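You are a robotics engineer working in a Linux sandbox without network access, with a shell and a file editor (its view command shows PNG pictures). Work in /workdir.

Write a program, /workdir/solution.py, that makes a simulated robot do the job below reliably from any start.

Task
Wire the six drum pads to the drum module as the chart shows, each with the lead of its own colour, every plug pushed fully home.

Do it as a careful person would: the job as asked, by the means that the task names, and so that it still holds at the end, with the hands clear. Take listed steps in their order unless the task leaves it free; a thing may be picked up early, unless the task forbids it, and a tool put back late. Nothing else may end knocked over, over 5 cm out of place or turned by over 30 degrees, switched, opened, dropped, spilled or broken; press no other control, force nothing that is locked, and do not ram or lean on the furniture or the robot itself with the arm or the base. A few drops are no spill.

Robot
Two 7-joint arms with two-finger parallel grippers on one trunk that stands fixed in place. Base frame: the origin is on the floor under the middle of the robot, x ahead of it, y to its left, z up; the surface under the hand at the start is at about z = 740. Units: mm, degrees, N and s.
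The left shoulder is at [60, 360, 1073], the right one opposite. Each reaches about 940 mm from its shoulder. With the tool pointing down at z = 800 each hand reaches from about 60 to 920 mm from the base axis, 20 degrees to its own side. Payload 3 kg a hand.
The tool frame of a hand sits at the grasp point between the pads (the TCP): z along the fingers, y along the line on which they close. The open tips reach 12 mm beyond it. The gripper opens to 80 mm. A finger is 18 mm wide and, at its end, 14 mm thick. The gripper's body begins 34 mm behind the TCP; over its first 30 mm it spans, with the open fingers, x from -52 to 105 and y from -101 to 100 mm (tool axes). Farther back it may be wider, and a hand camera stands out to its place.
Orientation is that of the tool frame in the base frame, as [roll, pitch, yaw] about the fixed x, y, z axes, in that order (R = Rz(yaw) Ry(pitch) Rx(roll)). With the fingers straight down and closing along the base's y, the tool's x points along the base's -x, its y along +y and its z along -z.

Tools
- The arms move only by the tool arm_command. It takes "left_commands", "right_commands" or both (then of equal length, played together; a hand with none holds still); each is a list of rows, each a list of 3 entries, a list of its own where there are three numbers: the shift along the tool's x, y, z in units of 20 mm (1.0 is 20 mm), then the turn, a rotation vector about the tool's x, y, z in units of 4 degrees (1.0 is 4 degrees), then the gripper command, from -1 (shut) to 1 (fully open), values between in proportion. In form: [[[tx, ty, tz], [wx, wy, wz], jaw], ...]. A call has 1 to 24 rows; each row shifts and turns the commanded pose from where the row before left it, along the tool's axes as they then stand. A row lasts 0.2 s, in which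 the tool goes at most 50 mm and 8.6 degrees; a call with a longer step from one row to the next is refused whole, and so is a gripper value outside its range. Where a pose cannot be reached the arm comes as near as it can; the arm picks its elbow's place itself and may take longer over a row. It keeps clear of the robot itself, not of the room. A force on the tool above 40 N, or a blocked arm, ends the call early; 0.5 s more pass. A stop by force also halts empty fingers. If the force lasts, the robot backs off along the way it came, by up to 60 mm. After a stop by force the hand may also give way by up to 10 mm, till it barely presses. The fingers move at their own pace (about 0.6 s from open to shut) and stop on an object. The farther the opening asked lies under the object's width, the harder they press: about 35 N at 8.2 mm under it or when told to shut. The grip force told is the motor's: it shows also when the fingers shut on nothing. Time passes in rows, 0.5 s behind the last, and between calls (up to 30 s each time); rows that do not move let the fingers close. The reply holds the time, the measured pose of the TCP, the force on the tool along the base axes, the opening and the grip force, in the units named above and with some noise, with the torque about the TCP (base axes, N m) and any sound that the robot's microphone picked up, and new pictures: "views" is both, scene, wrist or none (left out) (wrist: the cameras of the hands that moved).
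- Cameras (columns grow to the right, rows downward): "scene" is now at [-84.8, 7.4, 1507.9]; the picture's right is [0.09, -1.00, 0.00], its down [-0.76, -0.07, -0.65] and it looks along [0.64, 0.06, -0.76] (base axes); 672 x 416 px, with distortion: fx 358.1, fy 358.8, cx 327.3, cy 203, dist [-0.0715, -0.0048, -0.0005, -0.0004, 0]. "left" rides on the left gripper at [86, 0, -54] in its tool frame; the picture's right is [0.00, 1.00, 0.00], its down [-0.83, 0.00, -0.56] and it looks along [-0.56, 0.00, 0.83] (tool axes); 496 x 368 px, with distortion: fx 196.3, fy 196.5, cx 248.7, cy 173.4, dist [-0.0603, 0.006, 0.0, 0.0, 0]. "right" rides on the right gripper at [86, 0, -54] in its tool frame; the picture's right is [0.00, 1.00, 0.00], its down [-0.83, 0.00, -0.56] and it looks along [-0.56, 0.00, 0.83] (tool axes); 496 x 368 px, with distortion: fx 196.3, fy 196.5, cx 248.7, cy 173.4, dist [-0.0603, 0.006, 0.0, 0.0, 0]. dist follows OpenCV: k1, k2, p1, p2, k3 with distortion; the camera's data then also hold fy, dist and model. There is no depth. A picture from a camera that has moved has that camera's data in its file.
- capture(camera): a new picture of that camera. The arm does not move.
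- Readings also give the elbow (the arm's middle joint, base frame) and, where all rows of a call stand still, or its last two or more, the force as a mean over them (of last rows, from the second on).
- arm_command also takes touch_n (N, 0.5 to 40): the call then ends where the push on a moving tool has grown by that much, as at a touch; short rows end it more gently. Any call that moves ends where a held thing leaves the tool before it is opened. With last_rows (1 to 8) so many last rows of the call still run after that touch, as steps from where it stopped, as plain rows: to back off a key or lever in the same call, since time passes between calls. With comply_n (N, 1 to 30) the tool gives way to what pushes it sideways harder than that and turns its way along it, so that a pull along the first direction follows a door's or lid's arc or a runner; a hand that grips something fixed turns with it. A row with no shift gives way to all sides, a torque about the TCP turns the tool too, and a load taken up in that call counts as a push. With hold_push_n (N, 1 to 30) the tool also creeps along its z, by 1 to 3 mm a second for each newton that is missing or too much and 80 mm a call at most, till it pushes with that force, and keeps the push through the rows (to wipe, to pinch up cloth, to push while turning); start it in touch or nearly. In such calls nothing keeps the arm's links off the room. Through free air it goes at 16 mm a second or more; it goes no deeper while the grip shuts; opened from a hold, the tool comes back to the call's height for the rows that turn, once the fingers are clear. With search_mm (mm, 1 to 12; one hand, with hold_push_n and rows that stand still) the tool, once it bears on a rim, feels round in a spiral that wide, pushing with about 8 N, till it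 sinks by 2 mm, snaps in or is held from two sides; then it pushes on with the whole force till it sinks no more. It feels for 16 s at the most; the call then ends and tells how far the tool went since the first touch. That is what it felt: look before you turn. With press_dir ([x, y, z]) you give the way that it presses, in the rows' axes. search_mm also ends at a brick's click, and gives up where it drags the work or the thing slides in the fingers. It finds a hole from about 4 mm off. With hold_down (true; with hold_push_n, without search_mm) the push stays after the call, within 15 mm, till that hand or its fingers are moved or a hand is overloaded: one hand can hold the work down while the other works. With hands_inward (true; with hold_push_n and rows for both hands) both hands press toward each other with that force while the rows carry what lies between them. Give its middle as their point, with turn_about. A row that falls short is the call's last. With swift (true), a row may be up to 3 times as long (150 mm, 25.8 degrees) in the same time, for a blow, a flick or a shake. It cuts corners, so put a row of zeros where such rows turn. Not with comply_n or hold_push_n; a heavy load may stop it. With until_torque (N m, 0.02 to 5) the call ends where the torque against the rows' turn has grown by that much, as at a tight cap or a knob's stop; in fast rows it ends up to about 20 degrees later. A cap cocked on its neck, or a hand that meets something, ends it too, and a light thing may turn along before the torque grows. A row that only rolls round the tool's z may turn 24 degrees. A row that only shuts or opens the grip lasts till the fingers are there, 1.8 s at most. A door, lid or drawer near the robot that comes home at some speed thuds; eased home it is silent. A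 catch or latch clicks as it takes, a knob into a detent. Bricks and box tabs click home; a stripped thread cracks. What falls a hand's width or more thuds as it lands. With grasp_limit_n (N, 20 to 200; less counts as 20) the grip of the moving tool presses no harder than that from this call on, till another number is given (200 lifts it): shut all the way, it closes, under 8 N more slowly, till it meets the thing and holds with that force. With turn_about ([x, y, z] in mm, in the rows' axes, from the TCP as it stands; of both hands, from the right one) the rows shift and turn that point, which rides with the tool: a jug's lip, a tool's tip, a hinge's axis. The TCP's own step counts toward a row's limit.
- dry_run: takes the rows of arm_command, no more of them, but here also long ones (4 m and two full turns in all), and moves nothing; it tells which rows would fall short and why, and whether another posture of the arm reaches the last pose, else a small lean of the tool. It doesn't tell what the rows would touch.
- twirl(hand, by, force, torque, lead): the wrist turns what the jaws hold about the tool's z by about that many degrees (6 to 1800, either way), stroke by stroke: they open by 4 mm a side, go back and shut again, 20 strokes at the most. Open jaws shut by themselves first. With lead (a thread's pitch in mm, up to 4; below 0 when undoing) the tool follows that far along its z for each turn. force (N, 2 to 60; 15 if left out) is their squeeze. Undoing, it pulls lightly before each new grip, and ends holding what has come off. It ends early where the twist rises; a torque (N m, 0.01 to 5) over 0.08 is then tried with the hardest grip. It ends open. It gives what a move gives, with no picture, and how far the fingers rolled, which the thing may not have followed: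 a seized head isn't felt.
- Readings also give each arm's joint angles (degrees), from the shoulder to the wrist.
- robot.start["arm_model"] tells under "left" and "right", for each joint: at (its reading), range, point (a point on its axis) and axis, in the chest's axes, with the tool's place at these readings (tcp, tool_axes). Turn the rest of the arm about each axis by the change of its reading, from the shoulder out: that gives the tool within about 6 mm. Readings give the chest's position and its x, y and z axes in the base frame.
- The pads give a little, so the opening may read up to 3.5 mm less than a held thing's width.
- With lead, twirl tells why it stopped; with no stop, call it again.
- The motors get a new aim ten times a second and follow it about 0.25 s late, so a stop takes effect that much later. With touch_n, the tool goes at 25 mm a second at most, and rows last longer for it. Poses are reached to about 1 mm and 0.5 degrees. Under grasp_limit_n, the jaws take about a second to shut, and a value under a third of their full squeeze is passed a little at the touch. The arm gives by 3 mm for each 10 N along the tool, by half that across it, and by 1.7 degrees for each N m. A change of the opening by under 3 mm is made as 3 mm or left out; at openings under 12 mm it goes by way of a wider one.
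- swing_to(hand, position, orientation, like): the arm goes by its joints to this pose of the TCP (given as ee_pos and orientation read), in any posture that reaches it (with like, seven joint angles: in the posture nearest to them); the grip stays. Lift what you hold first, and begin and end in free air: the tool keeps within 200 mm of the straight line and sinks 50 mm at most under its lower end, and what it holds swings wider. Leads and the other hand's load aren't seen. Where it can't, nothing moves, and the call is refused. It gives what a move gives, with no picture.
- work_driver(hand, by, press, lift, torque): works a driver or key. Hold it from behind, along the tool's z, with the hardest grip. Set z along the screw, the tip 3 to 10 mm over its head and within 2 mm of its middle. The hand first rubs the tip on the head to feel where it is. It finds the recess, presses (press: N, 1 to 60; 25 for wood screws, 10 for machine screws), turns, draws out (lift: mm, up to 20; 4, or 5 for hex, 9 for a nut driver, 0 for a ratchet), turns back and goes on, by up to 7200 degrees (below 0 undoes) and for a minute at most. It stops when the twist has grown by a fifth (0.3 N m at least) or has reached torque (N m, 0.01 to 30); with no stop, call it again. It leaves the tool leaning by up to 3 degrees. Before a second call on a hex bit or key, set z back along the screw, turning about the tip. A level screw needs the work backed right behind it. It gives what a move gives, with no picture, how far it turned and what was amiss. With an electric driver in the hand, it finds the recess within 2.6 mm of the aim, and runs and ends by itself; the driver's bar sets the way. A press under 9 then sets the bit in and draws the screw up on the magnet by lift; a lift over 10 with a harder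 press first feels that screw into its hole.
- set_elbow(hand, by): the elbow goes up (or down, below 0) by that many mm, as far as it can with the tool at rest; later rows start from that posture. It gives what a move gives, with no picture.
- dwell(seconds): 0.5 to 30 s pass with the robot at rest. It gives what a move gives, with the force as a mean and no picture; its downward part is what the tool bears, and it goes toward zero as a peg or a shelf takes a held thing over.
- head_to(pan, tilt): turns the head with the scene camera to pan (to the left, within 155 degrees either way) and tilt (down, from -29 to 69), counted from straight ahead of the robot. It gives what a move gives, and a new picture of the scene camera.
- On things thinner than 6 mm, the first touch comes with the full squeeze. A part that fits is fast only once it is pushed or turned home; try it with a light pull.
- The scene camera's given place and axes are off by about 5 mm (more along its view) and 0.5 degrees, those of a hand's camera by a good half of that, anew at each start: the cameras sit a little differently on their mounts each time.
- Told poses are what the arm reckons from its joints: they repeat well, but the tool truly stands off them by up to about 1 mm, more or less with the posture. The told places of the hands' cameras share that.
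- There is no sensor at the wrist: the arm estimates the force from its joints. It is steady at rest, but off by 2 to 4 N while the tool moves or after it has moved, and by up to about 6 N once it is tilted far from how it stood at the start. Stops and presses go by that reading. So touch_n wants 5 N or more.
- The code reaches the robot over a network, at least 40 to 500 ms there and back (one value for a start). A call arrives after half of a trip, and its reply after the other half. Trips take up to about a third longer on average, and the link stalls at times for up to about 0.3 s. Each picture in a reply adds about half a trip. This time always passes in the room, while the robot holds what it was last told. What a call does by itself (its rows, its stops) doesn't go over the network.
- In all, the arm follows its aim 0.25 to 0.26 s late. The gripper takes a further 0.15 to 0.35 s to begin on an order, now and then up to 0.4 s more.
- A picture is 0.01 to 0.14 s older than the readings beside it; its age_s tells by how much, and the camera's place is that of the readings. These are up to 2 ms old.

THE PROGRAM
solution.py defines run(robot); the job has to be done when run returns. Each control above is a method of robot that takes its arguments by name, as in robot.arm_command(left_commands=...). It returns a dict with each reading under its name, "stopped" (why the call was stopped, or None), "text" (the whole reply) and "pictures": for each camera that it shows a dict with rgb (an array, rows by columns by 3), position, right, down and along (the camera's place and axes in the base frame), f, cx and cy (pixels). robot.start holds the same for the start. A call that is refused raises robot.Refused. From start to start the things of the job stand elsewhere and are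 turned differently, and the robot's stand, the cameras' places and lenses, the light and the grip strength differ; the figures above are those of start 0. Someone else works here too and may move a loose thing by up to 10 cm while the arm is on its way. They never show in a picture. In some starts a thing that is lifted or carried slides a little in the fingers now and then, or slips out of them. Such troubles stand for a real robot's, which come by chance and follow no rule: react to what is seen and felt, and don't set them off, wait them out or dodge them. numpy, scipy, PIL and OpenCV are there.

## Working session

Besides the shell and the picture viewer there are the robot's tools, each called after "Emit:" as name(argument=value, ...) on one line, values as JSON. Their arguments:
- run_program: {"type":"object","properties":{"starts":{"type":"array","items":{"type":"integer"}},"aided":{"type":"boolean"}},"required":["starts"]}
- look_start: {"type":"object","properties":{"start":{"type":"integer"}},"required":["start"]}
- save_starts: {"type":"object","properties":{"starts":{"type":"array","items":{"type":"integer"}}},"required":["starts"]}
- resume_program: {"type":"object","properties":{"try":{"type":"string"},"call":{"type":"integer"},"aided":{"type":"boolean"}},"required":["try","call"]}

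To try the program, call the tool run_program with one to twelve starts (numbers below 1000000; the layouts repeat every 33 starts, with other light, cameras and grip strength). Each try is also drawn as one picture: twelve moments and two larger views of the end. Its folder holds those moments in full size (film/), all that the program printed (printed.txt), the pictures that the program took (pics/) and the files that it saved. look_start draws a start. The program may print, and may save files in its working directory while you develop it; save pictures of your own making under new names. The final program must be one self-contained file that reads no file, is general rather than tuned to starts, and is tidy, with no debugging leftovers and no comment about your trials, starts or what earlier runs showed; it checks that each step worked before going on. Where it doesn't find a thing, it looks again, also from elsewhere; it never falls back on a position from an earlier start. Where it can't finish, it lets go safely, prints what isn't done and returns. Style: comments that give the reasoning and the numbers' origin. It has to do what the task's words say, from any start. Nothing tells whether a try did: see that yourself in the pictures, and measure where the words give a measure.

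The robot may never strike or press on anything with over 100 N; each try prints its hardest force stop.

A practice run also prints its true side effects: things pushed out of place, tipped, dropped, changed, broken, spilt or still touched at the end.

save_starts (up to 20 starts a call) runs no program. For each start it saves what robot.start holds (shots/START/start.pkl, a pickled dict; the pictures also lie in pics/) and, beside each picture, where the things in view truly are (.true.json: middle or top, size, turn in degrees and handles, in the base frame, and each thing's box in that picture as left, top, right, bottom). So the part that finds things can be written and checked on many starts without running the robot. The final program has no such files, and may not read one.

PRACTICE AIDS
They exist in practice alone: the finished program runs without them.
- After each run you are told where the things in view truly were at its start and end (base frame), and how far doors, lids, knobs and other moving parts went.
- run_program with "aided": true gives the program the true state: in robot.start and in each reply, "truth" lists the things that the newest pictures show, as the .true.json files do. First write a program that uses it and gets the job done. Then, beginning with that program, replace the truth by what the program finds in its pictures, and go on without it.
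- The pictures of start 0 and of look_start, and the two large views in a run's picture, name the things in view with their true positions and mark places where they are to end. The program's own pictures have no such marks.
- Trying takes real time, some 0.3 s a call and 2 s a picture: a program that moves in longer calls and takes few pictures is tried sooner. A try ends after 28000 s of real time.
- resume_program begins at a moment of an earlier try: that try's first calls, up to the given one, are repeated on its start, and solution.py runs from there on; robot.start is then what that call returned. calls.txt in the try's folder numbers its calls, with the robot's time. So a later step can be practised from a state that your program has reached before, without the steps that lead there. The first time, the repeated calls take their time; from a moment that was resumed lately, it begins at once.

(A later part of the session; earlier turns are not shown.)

```bash
cd /workdir && ls && wc -l src/* && cat build.sh rep.sh && cat src/a_head.py src/b_scene.py src/c_rings.py
```

```text
build.sh
cal11.pkl
cam.py
dev.py
ed.py
ex1.py
ex2.py
ex3.py
ex4.py
ex5.py
ex6.py
exA.py
exB.py
exC.py
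jt.py
kin.py
lib0.py
mk.sh
pics
rack0.py
racks.pkl
rep.sh
runs
sh.py
sheet.py
shots
shr.py
solution.py
src
src_v1
st.py
start0
t1.py
t10.py
t2.py
t3.py
t4.py
t5.py
t6.py
t7.py
t8.py
t8b.py
t8c.py
t9.py
v
  109 src/a_head.py
  106 src/b_scene.py
   63 src/c_rings.py
  152 src/d_plugs.py
  143 src/e_arm.py
   92 src/f_grips.py
  463 src/g_job.py
   25 src/z_dev.py
 1153 total
#!/bin/bash
cd /workdir; if [ "$1" = final ]; then cat src/[a-g]_*.py > solution.py; else cat src/[a-g]_*.py src/z_dev.py > solution.py; fi
python -c "import ast;ast.parse(open('solution.py').read())" && wc -l solution.py
#!/bin/bash
# short report of runs
for d in runs/$1; do echo "== $d: $(grep -c SEATED $d/log.txt) seated, $(tail -1 $d/log.txt | cut -c1-40) $(grep -v '^CRASH' $d/printed.txt | head -3 | cut -c1-150)"; grep -E "SETBACK|STOPPED|HEARD|CRASH|Error|DRAG|FIRST|CHECK" $d/log.txt | cut -c1-${2:-130}; done
"""Wires six drum pads to the drum module, each with the lead of its own colour.

The head camera finds the row of pads and reads the chart. Each hand camera is then
calibrated on the socket rings. Plug by plug, a hand looks, takes the barrel from
above, checks how it sits in the fingers and feels it into its socket till it snaps.
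Units are mm, degrees, N and s, in the base frame unless said otherwise.
"""
import cv2
import numpy as np
from scipy import ndimage
from scipy.optimize import least_squares, linear_sum_assignment
from scipy.spatial.transform import Rotation

# Sizes of the equipment, measured in close pictures and by touch.
TABLE = 740.0                   # as the task gives it; each hand refines it by touch
SOCKET_HEIGHT = 36.0            # socket axes above the table
RIM_HEIGHT, RIM_BACK = 72.0, 50.0   # a pad's coloured rim: above the table, behind the face
# Places along the front face, from the module's middle, positive to the left.
PAD_PLACES = (390.0, 280.0, 170.0, -170.0, -280.0, -390.0)
INPUT_PLACES = (90.0, 54.0, 18.0, -18.0, -54.0, -90.0)      # inputs 1 to 6
SOCKET_PLACES = PAD_PLACES + INPUT_PLACES
# A plug along its axis, from the barrel's middle: pin to +44, barrel +-16, boot to -26.
TIP, SHOULDER, BOOT_END = 44.0, 16.0, -26.0
BARREL_R, PIN_R, CABLE_R = 7.0, 3.2, 2.3
COLOURS = ('red', 'white', 'green', 'yellow', 'blue', 'orange')
UP = np.array([0.0, 0.0, 1.0])


def unit(angle):
    """Level unit vector with this heading."""
    return np.array([np.cos(np.radians(angle)), np.sin(np.radians(angle)), 0.0])


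def wrap(angle):
    return (angle + 180.0) % 360.0 - 180.0


def turn(axis, angle):
    return Rotation.from_euler(axis, angle, degrees=True).as_matrix()


class View:
    """One picture with its camera model. mount is the camera's error on its holder:
    a shift and a rotation vector, both in the camera's axes."""

    def __init__(self, picture, mount=None):
        self.rgb = picture['rgb']
        self.told_place = np.array(picture['position'], float)
        u, _, vt = np.linalg.svd(np.array([picture[k] for k in ('right', 'down', 'along')], float).T)
        self.told_axes = u @ vt
        self.focal = np.array([picture['f'], picture.get('fy', picture['f'])], float)
        self.middle = np.array([picture['cx'], picture['cy']], float)
        self.dist = np.array(picture.get('dist', np.zeros(5)), float)
        self.set_mount(np.zeros(6) if mount is None else mount)

    def set_mount(self, mount):
        self.place = self.told_place + self.told_axes @ mount[:3]
        self.axes = self.told_axes @ Rotation.from_rotvec(mount[3:], degrees=True).as_matrix()

    def project(self, points):
        q = (np.asarray(points, float) - self.place) @ self.axes
        depth = np.maximum(q[..., 2], 1e-3)
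        x, y = q[..., 0] / depth, q[..., 1] / depth
        # The lens polynomial folds back far outside the picture, so its radius is capped.
        r2 = np.minimum(x * x + y * y, 3.5)
        k1, k2, p1, p2, k3 = self.dist
        gain = 1 + r2 * (k1 + r2 * (k2 + r2 * k3))
        bent = np.stack([x * gain + 2 * p1 * x * y + p2 * (r2 + 2 * x * x),
                         y * gain + p1 * (r2 + 2 * y * y) + 2 * p2 * x * y], -1)
        return bent * self.focal + self.middle

    def inside(self, pixels, margin=2):
        rows, columns = self.rgb.shape[:2]
        u, v = pixels[..., 0], pixels[..., 1]
        return (u >= margin) & (u <= columns - 1 - margin) & (v >= margin) & (v <= rows - 1 - margin)

    def sample(self, points, image=None):
        """Colours at a 2-d array of points, and which of them lie in the picture."""
        pixels = np.clip(self.project(points), -1e4, 1e4).astype(np.float32)
        image = self.rgb if image is None else image
        values = cv2.remap(image, pixels[..., 0], pixels[..., 1], cv2.INTER_LINEAR,
                           borderMode=cv2.BORDER_REPLICATE)
        return values.astype(np.float32), self.inside(pixels)


def lattice(origin, across, down, columns, rows):
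    return (np.asarray(origin, float) + np.arange(columns)[None, :, None] * np.asarray(across, float)
            + np.arange(rows)[:, None, None] * np.asarray(down, float))


class Rack:
    """The row of pads and the module. Its origin is on the table under the middle of the
    common front face; 'inward' is the way a plug goes in."""

    def __init__(self, x, y, z, yaw):
        self.origin, self.yaw = np.array([x, y, z], float), float(yaw)
        self.inward, self.left = unit(yaw), unit(yaw + 90)

    def point(self, before, along, height):
        """The point so far before the face, along it and above the table."""
        before, along, height = (np.asarray(a, float)[..., None] for a in (before, along, height))
        return self.origin - before * self.inward + along * self.left + height * UP

    def local(self, points):
        d = np.asarray(points, float) - self.origin
        return -d @ self.inward, d @ self.left, d[..., 2]

    def socket(self, place):
        return self.point(0.0, place, SOCKET_HEIGHT)


# ---------------------------------------------------------------- pads and chart

# Hues of the leads once the grey table is taken as white, and how far each may stray.
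HUES = {'red': (2, 12), 'orange': (26, 11), 'yellow': (49, 12), 'green': (120, 35), 'blue': (222, 30)}


def ramp(value, low, high):
    return np.clip((value - low) / (high - low), 0.0, 1.0)


def tints(balanced):
    """How much each pixel of a white-balanced picture has each lead's colour, 0 to 1."""
    hue, saturation, value = cv2.split(cv2.cvtColor(np.float32(balanced), cv2.COLOR_RGB2HSV))
    strong = ramp(saturation, 0.15, 0.42) * ramp(value, 0.25, 0.45)
    return {name: np.float32(strong * ramp(np.abs(wrap(hue - middle)), 1.25 * width, 0.75 * width))
            for name, (middle, width) in HUES.items()}


def name_colours(samples):
    """Gives each of six white-balanced colours a different lead's name, or None if they
    don't sort clearly. White is the one without a hue."""
    samples = np.float32(samples)[None]
    hue, saturation, _ = cv2.cvtColor(samples, cv2.COLOR_RGB2HSV)[0].T
    saturation = saturation / max(saturation.max(), 0.1)
    misfit = np.array([2 * saturation if name == 'white' else
                       np.minimum(np.abs(wrap(hue - HUES[name][0])) / (2 * HUES[name][1]), 2)
                       + 2 * ramp(saturation, 0.3, 0.1) for name in COLOURS]).T
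    rows, columns = linear_sum_assignment(misfit)
    return [COLOURS[c] for c in columns] if misfit[rows, columns].max() < 0.9 else None


def contrast(image, light, dark):
    """At each pixel, the mean under the mask light less the mean under the mask dark."""
    return cv2.filter2D(image, -1, np.float32(light / light.sum() - dark / dark.sum()))


def find_pads(view):
    """The rack and its pads' colours from left to right, or None. Seen from above, each pad
    is a black head (to 32 mm) in a bright rim (36 to 45 mm)."""
    step, columns, rows = 2.0, 800, 350
    corner = np.array([1000.0, 800.0, TABLE + RIM_HEIGHT])
    colours, seen = view.sample(lattice(corner, (0, -step, 0), (-step, 0, 0), columns, rows))
    down, across = step * np.mgrid[-23:24, -23:24]
    radius, sector = np.hypot(down, across), np.floor(np.arctan2(down, across) * 3 / np.pi) % 6
    bright = np.log(colours.max(axis=2) + 10)
    # A rim is bright all the way round, so its dimmest sixth counts.
    match = np.min([contrast(bright, (radius > 36) & (radius < 45) & (sector == k), radius < 32) for k in range(6)], axis=0)
    match = np.clip(match, 0, 0.6) * ndimage.binary_erosion(seen, iterations=20)
    # The peaks are widened, as the camera's error stretches the row by up to 2 %.
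    match = ndimage.gaussian_filter(ndimage.maximum_filter(match, 9), 2)
    best = (0.0, None)
    for yaw in np.arange(-30, 30.1, 0.5):
        shifts = np.outer(PAD_PLACES, unit(yaw + 90)) / step
        total = sum(cv2.warpAffine(match, np.float32([[1, 0, dy], [0, 1, dx]]), (columns, rows)) for dx, dy, _ in shifts)
        r, c = np.unravel_index(total.argmax(), total.shape)
        if total[r, c] > best[0]:
            x, y, _ = corner - (step * r, step * c, 0) - RIM_BACK * unit(yaw)
            best = (total[r, c], Rack(x, y, TABLE, yaw))
    score, rack = best
    if score < 0.25 * len(PAD_PLACES):
        return None
    table = view.sample(lattice(rack.point(30, 300, 0), -5 * rack.left, -5 * rack.inward, 120, 40))[0]
    circle = 40.5 * np.array([unit(angle) for angle in range(0, 360, 6)])
    rims = []
    for middle in rack.point(-RIM_BACK, PAD_PLACES, RIM_HEIGHT):
        # Of the circles near the place expected, the one that is bright all round is the rim.
        near = lattice(middle - (10, 10, 0), (2, 0, 0), (0, 2, 0), 11, 11).reshape(-1, 1, 3)
        circles = view.sample(near + circle)[0]
        rims.append(circles[np.percentile(circles.max(axis=2), 10, axis=1).argmax()].mean(axis=0))
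    names = name_colours(rims / np.median(table, axis=(0, 1)))
    return names and (rack, names)


def read_chart(view, rack):
    """The colours of the chart's lines where they end at inputs 1 to 6, or None. The chart
    stands behind the module; its inputs are six equal cells of a dark strip on white."""
    step = 2.0
    colours, _ = view.sample(lattice(rack.point(-170, 340, 300), -step * rack.left, -step * UP, 340, 190))
    bright = np.log(colours.mean(axis=2) + 10)
    down, across = step * np.mgrid[-36:37, -105:106]
    best = (0.0,)
    for width in range(300, 375, 6):
        for slant in np.arange(-9, 9.1, 1.5):
            (cos, sin, _) = unit(slant)
            u, v = across * cos + down * sin, down * cos - across * sin
            beyond, beside = np.abs(u) - width / 2, (v > 0) & (v < 40)
            match = (contrast(bright, (beyond < 0) & (v < 0) & (v > -10), (beyond < 0) & (v > 0) & (v < 10))
                     + contrast(bright, beside & (beyond > 0) & (beyond < 10), beside & (beyond < 0) & (beyond > -10))) / 2
            if match.max() > best[0]:
                best = (match.max(), np.unravel_index(match.argmax(), match.shape), width, cos, sin)
    if best[0] < 0.5:
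        return None
    _, (row, column), width, cos, sin = best
    ends = []
    for number in range(6):
        # The lines run straight down for their last 20 mm.
        v, u = np.mgrid[-20:-4, -20:21]
        u = u + (number - 2.5) * width / 6
        where = [row + (u * sin + v * cos) / step, column + (u * cos - v * sin) / step]
        cell = np.stack([ndimage.map_coordinates(colours[..., k], where, order=1, mode='nearest').mean(axis=0)
                         for k in range(3)], -1)
        cell = cell / np.maximum(np.median(cell, axis=0), 1)
        ends.append(cell[np.ptp(cell, axis=1).argmax()])
    return name_colours(ends)


# ---------------------------------------------------------------- socket rings

def peak_offset(before, at, after):
    """Top of the parabola through three neighbouring samples."""
    bend = before - 2 * at + after
    return 0.5 * (before - after) / bend if bend < 0 else 0.0


def find_rings(view, rack, doubt):
    """Pixels of the grey socket rings, as {place: pixel}. The picture is unrolled onto the
    front face, where every ring is the same circle (19 mm, with an 8 mm hole). doubt is how
    far the rack may stand from where it is thought to be."""
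    half_width, half_height, size = 450, 55, 12
    grid = lattice(rack.point(0, half_width, SOCKET_HEIGHT + half_height), -rack.left, -UP,
                   2 * half_width + 1, 2 * half_height + 1)
    colours, seen = view.sample(grid)
    radius = np.hypot(*np.mgrid[-size:size + 1, -size:size + 1])
    ring = cv2.GaussianBlur(((radius > 4) & (radius < 9.5)).astype(np.float32), (0, 0), 0.8)
    match = np.pad(cv2.matchTemplate(colours.min(axis=2), ring, cv2.TM_CCOEFF_NORMED), size)
    match[~ndimage.binary_erosion(seen, iterations=size)] = 0
    # First the shift of the whole rack is voted on, which keeps digits and neighbours out.
    # A ring that stands off the assumed face shows where its line of sight meets that face.
    before, aside = np.mgrid[-doubt:doubt + 1, -doubt:doubt + 1].reshape(2, -1, 1)
    eye_before, eye_along, eye_height = rack.local(view.place)
    stretch = eye_before / (eye_before - before)
    rows = half_height + (eye_height - SOCKET_HEIGHT) * (stretch - 1) + np.zeros(len(SOCKET_PLACES))
    columns = half_width - eye_along - (np.array(SOCKET_PLACES) + aside - eye_along) * stretch
    sure = ndimage.gaussian_filter(ndimage.maximum_filter(np.maximum(match - 0.5, 0), 5), 1.5)
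    best = ndimage.map_coordinates(sure, [rows, columns], order=1).sum(axis=1).argmax()
    found = {}
    for place, r, c in zip(SOCKET_PLACES, np.rint(rows[best]).astype(int), np.rint(columns[best]).astype(int)):
        near = match[max(r - 5, 0):r + 6, max(c - 5, 0):c + 6]
        if near.shape != (11, 11):
            continue
        i, j = np.unravel_index(near.argmax(), near.shape)
        if near[i, j] < 0.72 or min(i, j) == 0 or max(i, j) == 10:
            continue
        drop = r + i - 5 + peak_offset(*near[i - 1:i + 2, j]) - half_height
        along = half_width - (c + j - 5 + peak_offset(*near[i, j - 1:j + 2]))
        found[place] = view.project(rack.point(0, along, SOCKET_HEIGHT - drop))
    return found


def fit_rack(sightings, rack, mount):
    """Rack and camera mount that best explain the rings of (view, rings) pairs. Views with
    the hand turned and leant in different ways tell the two apart. Returns them with the
    typical miss in pixels."""
    def misses(x):
        trial = Rack(*x[:4])
        out = []
        for view, rings in sightings:
            view.set_mount(x[4:])
            out.append((view.project(trial.socket(list(rings))) - list(rings.values())).ravel())
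        return np.concatenate(out)

    def cost(x):
        # The task puts a hand camera within about 3 mm and 0.3 degrees of its told pose.
        return np.concatenate([misses(x) / 0.4, x[4:7] / 3.0, x[7:] / 0.3, [(x[2] - TABLE) / 3.0]])

    x = least_squares(cost, [*rack.origin, rack.yaw, *mount], loss='soft_l1', f_scale=1.5).x
    return Rack(*x[:4]), x[4:], float(np.median(np.abs(misses(x))))
```

```bash
cd /workdir && cat src/d_plugs.py src/e_arm.py
```

```text
# ---------------------------------------------------------------- plugs and cables

FINGER_ROW = 223                # a hand camera's rows from here on may show its own fingers


def patch(along, across):
    """Points 1 mm apart over a rectangle in a plug's own axes, mirrored to both sides."""
    a, b = np.meshgrid(np.arange(along[0], along[1] + 0.01), np.arange(across[0], across[1] + 0.01))
    return np.stack([np.tile(a.ravel(), 2), np.concatenate([b.ravel(), -b.ravel()])], 1)


# What a plug looks like from above, as areas in its own axes. The barrel is judged by its
# outer strips, which a mere cable doesn't fill; the black boot and the cable behind it tell
# the rear from the bare pin.
AREAS = {'barrel': patch((-15, 15), (2.5, 6.5)), 'flanks': patch((-15, 15), (7.5, 10.5)),
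         'ahead': patch((17, 21), (0.5, 6.5)), 'behind': patch((-21, -17), (0.5, 6.5)),
         'boot': patch((-24, -17), (0.5, 2.5)), 'by boot': patch((-25, -19), (6.0, 8.0)),
         'cable': patch((-37, -28), (0.5, 1.5)), 'by cable': patch((-37, -28), (5.0, 7.0))}
AREA_POINTS = np.vstack(list(AREAS.values()))


def weights(**parts):
    """Weights on AREA_POINTS that sum the named areas' means with the given factors."""
    return np.concatenate([np.full(len(area), parts.get(name.replace(' ', '_'), 0.0) / len(area))
                           for name, area in AREAS.items()])


BARREL_LOOK = weights(barrel=1.0, flanks=-0.6, ahead=-0.2, behind=-0.2)     # on the lead's colour
CABLE_LOOK = weights(cable=1.0, by_cable=-1.0)                              # likewise
BOOT_LOOK = weights(boot=1.0, by_boot=-0.5, cable=-0.3, by_cable=-0.3, ahead=-0.2)      # on black


class Plug:
    """A plug on the table: the middle of its barrel and the heading of its pin."""

    def __init__(self, colour, middle, heading, score=1.0):
        self.colour, self.middle, self.heading, self.score = colour, np.array(middle, float), wrap(heading), score

    def point(self, along, across=0.0):
        along, across = np.asarray(along, float)[..., None], np.asarray(across, float)[..., None]
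        return self.middle + along * unit(self.heading) + across * unit(self.heading + 90)

    def height_at(self, points, margin):
        """How high the plug, widened by margin, stands over the table at these points."""
        along, across = ((points - self.middle) @ unit(self.heading + turned) for turned in (0, 90))
        radius = np.where(np.abs(along) < SHOULDER + margin, BARREL_R, PIN_R + 0.5)
        within = (along > BOOT_END - margin) & (along < TIP + margin) & (np.abs(across) < radius + margin)
        return within * (BARREL_R + radius)


class TopView:
    """A hand picture unrolled onto the level of the plugs' axes, 1 mm a pixel, rows along
    the base's x and columns along its y."""

    def __init__(self, view, rack, middle, half_depth, half_width, level=BARREL_R):
        self.eye, self.table = view.place, rack.origin[2]
        self.corner = np.array([middle[0] - half_depth, middle[1] - half_width, self.table + level])
        grid = lattice(self.corner, (0, 1, 0), (1, 0, 0), 2 * half_width + 1, 2 * half_depth + 1)
        colours, seen = view.sample(grid)
        self.seen = seen & (view.project(grid)[..., 1] < FINGER_ROW) & (rack.local(grid)[0] > 3)
        # Most of what is seen is table: it gives the white point and, locally, the light.
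        grey = np.median(colours[self.seen], axis=0) if self.seen.any() else np.ones(3)
        balanced = np.where(self.seen[..., None], colours / np.maximum(grey, 1.0), 1.0)
        light = cv2.medianBlur(np.uint8(np.clip(100 * balanced.mean(axis=2), 20, 255)), 61) / 100.0
        balanced = balanced / light[..., None]
        self.tint = tints(balanced)
        coloured = np.clip(sum(self.tint.values()), 0, 1)
        least, most = balanced.min(axis=2), balanced.max(axis=2)
        # White plastic is at least 5 % brighter than the table and has a shadow beside it.
        self.tint['white'] = np.float32((ramp(least, 1.0, 1.17) - 0.4 * ramp(most, 1.0, 0.75)) * (1 - coloured))
        self.black = np.float32(ramp(most, 0.62, 0.32))
        ridge = cv2.morphologyEx(cv2.GaussianBlur(least, (0, 0), 0.8), cv2.MORPH_TOPHAT, np.ones((9, 9)))
        self.cable = np.float32(np.maximum(ramp(coloured, 0.3, 0.7), ramp(ridge, 0.08, 0.16) * ramp(least, 1.0, 1.08)))
        self.balanced = balanced

    def index(self, points):
        """Row and column at which points of any height show."""
        sight = np.asarray(points) - self.eye
        on_level = self.eye + sight * (self.corner[2] - self.eye[2]) / sight[..., 2:]
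        return np.moveaxis((on_level - self.corner)[..., :2], -1, 0)

    def read(self, image, points, outside=0.0):
        return ndimage.map_coordinates(image, self.index(points), order=1, cval=outside)

    def likeness(self, plug):
        """0 to about 1. Barrel, boot and cable multiply, so no one of them passes alone."""
        points = plug.point(*AREA_POINTS.T)
        tint, black = self.read(self.tint[plug.colour], points), self.read(self.black, points)
        return float(max(BARREL_LOOK @ tint, 0) * (0.45 + 0.6 * BOOT_LOOK @ black) * (0.75 + 0.3 * CABLE_LOOK @ tint))

    def refine(self, plug):
        """The best-fitting plug near this one, by ever finer steps."""
        best = Plug(plug.colour, plug.middle, plug.heading, self.likeness(plug))
        for step in (1.6, 0.8, 0.4, 0.2):
            for _ in range(6):
                trials = [Plug(best.colour, best.point(a * step, b * step), best.heading + 3 * c * step)
                          for a, b, c in np.vstack([np.eye(3), -np.eye(3)])]
                for trial in trials:
                    trial.score = self.likeness(trial)
                top = max(trials, key=lambda trial: trial.score)
                if top.score <= best.score:
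                    break
                best = top
        return best

    def follow(self, colour, point, heading, length):
        """Points 8 mm apart along a cable, with its heading there. Looking 20 mm ahead bridges
        the cables that cross it."""
        ahead = np.arange(4, 21, 4)[:, None]
        for _ in range(int(length / 8)):
            looks = {bend: self.read(self.tint[colour], point + ahead * unit(heading + bend)).mean() - abs(bend) / 300
                     for bend in range(-40, 41, 8)}
            bend = max(looks, key=looks.get)
            if looks[bend] < 0.1:
                return
            heading += bend
            point = point + 8 * unit(heading)
            yield point, heading

    def plugs(self, least=0.3):
        """All plugs in view, the surest first. A coarse search over headings at 2 mm a pixel
        gives the candidates."""
        def halve(image):
            return cv2.GaussianBlur(image, (0, 0), 0.8)[::2, ::2].copy()

        black, tint = halve(self.black), {name: halve(self.tint[name]) for name in COLOURS}
        scores = {name: [] for name in COLOURS}
        headings = np.arange(0, 360, 10)
        for heading in headings:
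            cells = tuple(np.rint(Plug(None, (0, 0, 0), heading).point(*AREA_POINTS.T)[:, :2].T / 2).astype(int) + 20)
            kernels = np.zeros((2, 41, 41), np.float32)
            np.add.at(kernels[0], cells, BARREL_LOOK + 0.2 * CABLE_LOOK)
            np.add.at(kernels[1], cells, 0.4 * BOOT_LOOK)
            boot = cv2.filter2D(black, -1, kernels[1], borderType=cv2.BORDER_CONSTANT)
            for name in COLOURS:
                scores[name].append(boot + cv2.filter2D(tint[name], -1, kernels[0], borderType=cv2.BORDER_CONSTANT))
        found = []
        for name in COLOURS:
            stack = np.array(scores[name])
            top = stack.max(axis=0)
            peaks = np.argwhere((top == ndimage.maximum_filter(top, 7)) & (top > 0.45))
            for r, c in sorted(peaks, key=lambda peak: -top[tuple(peak)])[:6]:
                found.append(self.refine(Plug(name, self.corner + (2 * r, 2 * c, 0), headings[stack[:, r, c].argmax()])))
        kept = []
        for plug in sorted(found, key=lambda plug: -plug.score):
            # No two plugs share a barrel or a boot.
            if plug.score > least and all(np.linalg.norm(plug.point([0, -20]) - other.point([0, -20]), axis=1).min() > 8
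                                          for other in kept):
                kept.append(plug)
        return kept


# ---------------------------------------------------------------- arms

class Setback(Exception):
    """A step didn't work out. The hand is freed and the plug is looked for anew."""


def tool_axes(yaw, lean):
    """Fingers down, closing across the heading yaw and leant so that they point ahead along
    it. The camera then sits behind the fingers and looks ahead."""
    return turn('z', yaw) @ turn('y', -lean) @ np.diag([-1.0, 1.0, -1.0])


class Arm:
    """One arm, with what it has learnt about its own camera and about the rack. Each arm
    keeps its own rack, as each reckons its place about a millimetre wrong in its own way."""

    def __init__(self, robot, side):
        self.robot, self.side, self.sign = robot, side, 1 if side == 'left' else -1
        model = robot.start['arm_model'][side]
        self.shoulder, self.wrist_range = np.array(model['point'][0]), model['range'][6]
        self.opening, self.yaw, self.sounds = 80.0, 0.0, ''
        self.rack, self.mount, self.touches = None, np.zeros(6), []
        self.read(robot.start)

    def read(self, reply):
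        self.place = np.array(reply[self.side + '_ee_pos'], float)
        self.axes = Rotation.from_euler('xyz', reply[self.side + '_orientation'], degrees=True).as_matrix()
        self.force = np.array(reply[self.side + '_wrist_force'], float)
        self.gap, self.joints = reply[self.side + '_finger_gap'], reply[self.side + '_joint angles']
        self.sounds += str(reply.get('heard') or '')
        # The yaw is kept unwrapped, so that the wrist always unwinds the way it came.
        self.yaw += wrap(np.degrees(np.arctan2(-self.axes[0, 1], self.axes[1, 1])) - self.yaw)
        self.lean = np.degrees(np.arctan2(self.axes[:, 2] @ unit(self.yaw), -self.axes[2, 2]))
        return reply.get('stopped')

    def wrist_angle(self, yaw, place):
        """With the fingers down, the last joint reads the yaw less the arm's own bearing."""
        return self.sign * (yaw - np.degrees(np.arctan2(place[1] - self.shoulder[1], place[0] - self.shoulder[0])))

    def wrist_yaw(self, yaw, place):
        """The winding of this yaw that the last joint can reach at place, or None."""
        low, high = self.wrist_range
        for wound in sorted(wrap(yaw) + np.array([-360, 0, 360]), key=abs):
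            if low + 12 < self.wrist_angle(wound, place) < high - 12:
                return float(wound)
        return None

    def reaches(self, place):
        """With the fingers down near the table, the arm ends about 805 mm from its shoulder."""
        return 200 < np.linalg.norm((place - self.shoulder)[:2]) < 790

    def table(self):
        """The table's height as this arm reckons it: by touch, and by the rings to begin with."""
        return float(np.median(self.touches[-5:] + [self.rack.origin[2]]))

    def row(self, shift=(0, 0, 0), rotation=(0, 0, 0)):
        return [[float(s) / 20 for s in shift], [float(r) / 4 for r in rotation], self.opening / 40 - 1]

    def send(self, rows, **options):
        """Plays the rows; returns why they were stopped, or None."""
        for first in range(0, len(rows), 24):
            stopped = self.read(self.robot.arm_command(**{self.side + '_commands': rows[first:first + 24]}, **options))
            if stopped:
                return stopped
        return None

    def is_at(self, place, yaw, lean, within):
        return np.linalg.norm(self.place - place) < within and max(abs(self.yaw - yaw), abs(self.lean - lean)) < within

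    def move(self, place, yaw=None, lean=None, pace=45.0):
        """Goes straight to a pose in free air, by pace mm a row. A change of lean swings the
        whole forearm, so it is made more slowly than one of yaw."""
        yaw, lean = self.yaw if yaw is None else yaw, self.lean if lean is None else lean
        way = np.asarray(place, float) - self.place
        count = int(max(np.linalg.norm(way) / pace, np.hypot(yaw - self.yaw, 2.5 * (lean - self.lean)) / 7.5)) + 1
        rows, axes = [], self.axes
        for part in np.arange(1, count + 1) / count:
            ahead = tool_axes(self.yaw + part * (yaw - self.yaw), self.lean + part * (lean - self.lean))
            rows.append(self.row(axes.T @ way / count, Rotation.from_matrix(axes.T @ ahead).as_rotvec(degrees=True)))
            axes = ahead
        self.yaw = yaw if abs(yaw - self.yaw) < 170 else (yaw + self.yaw) / 2
        stopped = self.send(rows + [self.row()])
        if not stopped and not self.is_at(place, yaw, lean, 3):
            stopped = self.send([self.row()] * 3)
        if stopped or not self.is_at(place, yaw, lean, 8):
            raise Setback(stopped or 'the arm fell short')

    def settle(self, place, yaw, lean, pace=45.0):
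        """A move, repeated while more than the arm's own scatter is left over."""
        for _ in range(3):
            self.move(place, yaw, lean, pace)
            if self.is_at(place, yaw, lean, 0.6):
                return

    def swing(self, place, lean):
        """To a pose high in free air, there with the elbow up and the wrist unwound: over many
        turns of the hand the elbow creeps aside, and the wrist's range goes with it."""
        try:
            self.move(place, 0, lean)
            if abs(self.joints[2]) < 15 and abs(self.joints[4]) < 35:
                return
        except Setback:
            self.rise(150)
        bearing = self.wrist_angle(0, place)
        self.yaw = 0.0
        self.read(self.robot.swing_to(
            hand=self.side, position=[float(p) for p in place], like=[bearing, 5, 0, 125, 0, 50 - lean, bearing],
            orientation=Rotation.from_matrix(tool_axes(0, lean)).as_euler('xyz', degrees=True).tolist()))
        say('swung', self.joints, self.place - place)

    def slide(self, way, steps, **options):
        """Steps along a direction from the pose last ordered, as is needed in contact."""
        return self.send([self.row(self.axes.T @ way * step) for step in steps], **options)

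    def feel(self, way, expected, beyond=7.0):
        """Goes along way till a touch that is expected so far off, the last part at 5 mm/s.
        It aims well beyond, as the arm gives 3 mm for 10 N. True at a touch."""
        fast = max(expected - 6, 0)
        count = int(np.ceil(fast / 4))
        steps = [fast / max(count, 1)] * count + [1.0] * int(np.ceil(expected - fast + beyond))
        return bool(self.slide(way, steps, touch_n=5.5))

    def press(self, way, push, rows, **options):
        return self.send(rows, hold_push_n=push, press_dir=(self.axes.T @ way).tolist(), **options)

    def rise(self, height, pace=30.0):
        """Straight up to this height over the table, unless already there."""
        lift = TABLE + height - self.place[2]
        if lift > 2:
            count = int(lift / pace) + 1
            return self.slide(UP, [lift / count] * count)
        return None

    def jaws(self, opening):
        self.opening = opening
        self.send([self.row()])

    def look(self):
        reply = self.robot.capture(camera=self.side)
        self.sounds += str(reply.get('heard') or '')
        return View(reply['pictures'][self.side], self.mount)
```

```bash
cd /workdir && cat src/f_grips.py src/z_dev.py
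```

```text
# ---------------------------------------------------------------- ways to take a plug

FINGER_END, FINGER_HALF_WIDTH, FINGER_THICKNESS = 12.6, 9.0, 15.0
# The hand's underside in its own axes, as strips of (x from, x to, half of y, z). The task
# gives its outline; the steps in it were found by touch.
UNDERSIDE = np.array([(x, y, z)
                      for x0, x1, half, z in ((-14, 14, 101, -34), (-28, 65, 101, -39), (-52, -28, 101, -44), (65, 105, 50, -34))
                      for x in np.linspace(x0, x1, 5) for y in np.linspace(-half, half, 21)])
DEEP, SHALLOW = 0.6, 4.8        # finger ends just off the table, or just over a cable
# Finger ends that rest on pin and boot stand 3.7 mm over the plug's axis.
ENDS_DEPTH = FINGER_END + 3.7


def finger_points(opening, margin=0.0):
    """Points over both fingers' ends, in the tool's axes."""
    x, y = np.meshgrid(np.linspace(-FINGER_HALF_WIDTH - margin, FINGER_HALF_WIDTH + margin, 11),
                       opening / 2 + np.linspace(-margin, FINGER_THICKNESS + margin, 10))
    return np.vstack([np.stack([x.ravel(), side * y.ravel(), np.full(x.size, FINGER_END)], 1) for side in (1, -1)])


def tips_below(lean):
    """How far the fingers' lowest edge lies under the TCP."""
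    return FINGER_END * np.cos(np.radians(lean)) + FINGER_HALF_WIDTH * abs(np.sin(np.radians(lean)))


class Grip:
    """A pose of the hand at a plug, turned by so much against it. 'sides' takes the barrel
    between the pads, and can push it home. 'ends' takes it by its two end faces, above pin
    and boot: that fits close to the rack and over cables, but a finger is then in the way of
    all but the pin's first 9 mm. tips is the fingers' height over the table."""

    def __init__(self, plug, turned, lean, tips=None, along=0.0, across=0.0):
        self.plug, self.turned, self.lean, self.along, self.across = plug, turned, lean, along, across
        self.kind, self.opening = ('ends', 42.0) if turned else ('sides', 24.0)
        self.tips = tips or BARREL_R + ENDS_DEPTH * np.cos(np.radians(lean)) - tips_below(lean)
        self.yaw = plug.heading + turned
        self.axes = tool_axes(self.yaw, lean)
        # The fingers' middle line goes through the chosen point of the plug's axis.
        depth = (self.tips + tips_below(lean) - BARREL_R) / np.cos(np.radians(lean))
        self.place = plug.point(along, across) - depth * self.axes[:, 2]
        self.style = (self.kind, self.tips == DEEP)
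        # Held askew, a plug can only be laid down elsewhere.
        self.plugs_in = turned % 90 == 0

    def at(self, plug):
        """The same grip on a plug that lies elsewhere."""
        return Grip(plug, self.turned, self.lean, self.tips, self.along, self.across)

    def clears(self, rack, taken, margin=4.0):
        """Whether hand and fingers keep off the rack and the plugs in the taken sockets."""
        points = self.place + np.vstack([UNDERSIDE, finger_points(self.opening)]) @ self.axes.T
        before, along, height = rack.local(points)
        # The boxes are 60 mm high; a pad's head, 45 mm in radius, reaches 76 mm.
        tops = np.where((before < margin) & (np.abs(along) < PAD_PLACES[0] + 60), 60.0, -10.0)
        to_pad = np.hypot(before[:, None] + RIM_BACK, along[:, None] - PAD_PLACES).min(axis=1)
        tops[to_pad < 45 + margin] = 76.0
        for place in taken:
            over = (before < SHOULDER - BOOT_END + margin) & (np.abs(along - place) < BARREL_R + margin)
            tops[over] = np.maximum(tops[over], SOCKET_HEIGHT + BARREL_R)
        return bool((height > tops + 2).all())

    def obstacles(self, top, others):
        """A cost for what the fingers' ends would come down on, plugs or cables, and for a
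        cable along the barrel, which the pads would take with it."""
        ends = self.place + finger_points(self.opening, 1.0) @ self.axes.T
        on_plug = sum((other.height_at(ends, 1.0) > self.tips for other in others), np.zeros(len(ends)))
        ends[:, 2] = top.table + CABLE_R
        on_cable = top.read(top.cable, ends) * (self.plug.height_at(ends, 3.0) == 0)
        cost = 150 * on_plug.mean() + (100 if self.tips == DEEP else 25) * on_cable.mean()
        if self.kind == 'sides':
            flanks = patch((self.along - 10, self.along + 10), (9.5, 11.5))
            cost += 30 * top.read(top.cable, self.plug.point(*flanks.T) - 3 * UP).mean()
        return cost


def grips_for(plug):
    """All grips worth trying, each with a cost for its own drawbacks. A lean lifts the hand's
    front over the rack, but brings the wrist near its stretched pose."""
    for lean in (0.0, 8.0, 16.0, 23.0):
        # 4 mm behind the barrel's middle, the fingers stay 11 mm off the rack with the plug home.
        for along in (-4.0, -7.0, 0.0):
            for across in (0.0, -2.5, 2.5):
                for tips in (DEEP, SHALLOW):
                    yield (lean / 6 + 5 * (tips != DEEP) + 0.15 * abs(along + 4) + 0.2 * abs(across),
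                           Grip(plug, 0.0, lean, tips, along, across))
        for turned in (90.0, -90.0):
            for askew in (0, -8, 8, -16, 16):
                for across in (0.0, -3.0, 3.0):
                    yield (2 + (lean / 12) ** 2 + 0.3 * abs(across) + (10 + (askew / 8) ** 2) * (askew != 0),
                           Grip(plug, turned + askew, lean, across=across))


# ---- development only
import traceback as _tb
np.set_printoptions(precision=1, suppress=True, linewidth=200)
_state = {'t': 0.0, 'n': 0, 'pic': 0}
def say(*a):
    with open('log.txt', 'a') as f: print('%5.0f c%d' % (_state['t'], _state['n']), *a, file=f)
class _Spy:
    def __init__(s, r): s._r = r; s.start = r.start; s.Refused = r.Refused
    def __getattr__(s, name):
        f = getattr(s._r, name)
        def g(**k):
            rep = f(**k); _state['n'] += 1; _state['t'] = rep.get('time', _state['t'])
            if rep.get('heard') and 'snap' not in str(rep['heard']): say('HEARD', rep['heard'])
            if rep.get('stopped') and 'touch_n' not in k and 'search_mm' not in k: say('STOPPED', rep['stopped'])
            with open('calls.log', 'a') as fl:
                h = 'left' if 'left_commands' in k else 'right'
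                print(_state['n'], name, {a: b for a, b in k.items() if 'commands' not in a}, *([h, len(k[h + '_commands'])] + [rep.get(h + x) for x in ('_ee_pos', '_orientation', '_wrist_force', '_finger_gap', '_joint angles')] + [rep.get('time'), rep.get('stopped'), rep.get('heard')] if name == 'arm_command' else []), file=fl)
            return rep
        return g
_run = run
def run(robot):
    try: _run(_Spy(robot))
    except Exception: say('CRASH', _tb.format_exc()); print('CRASH')
```

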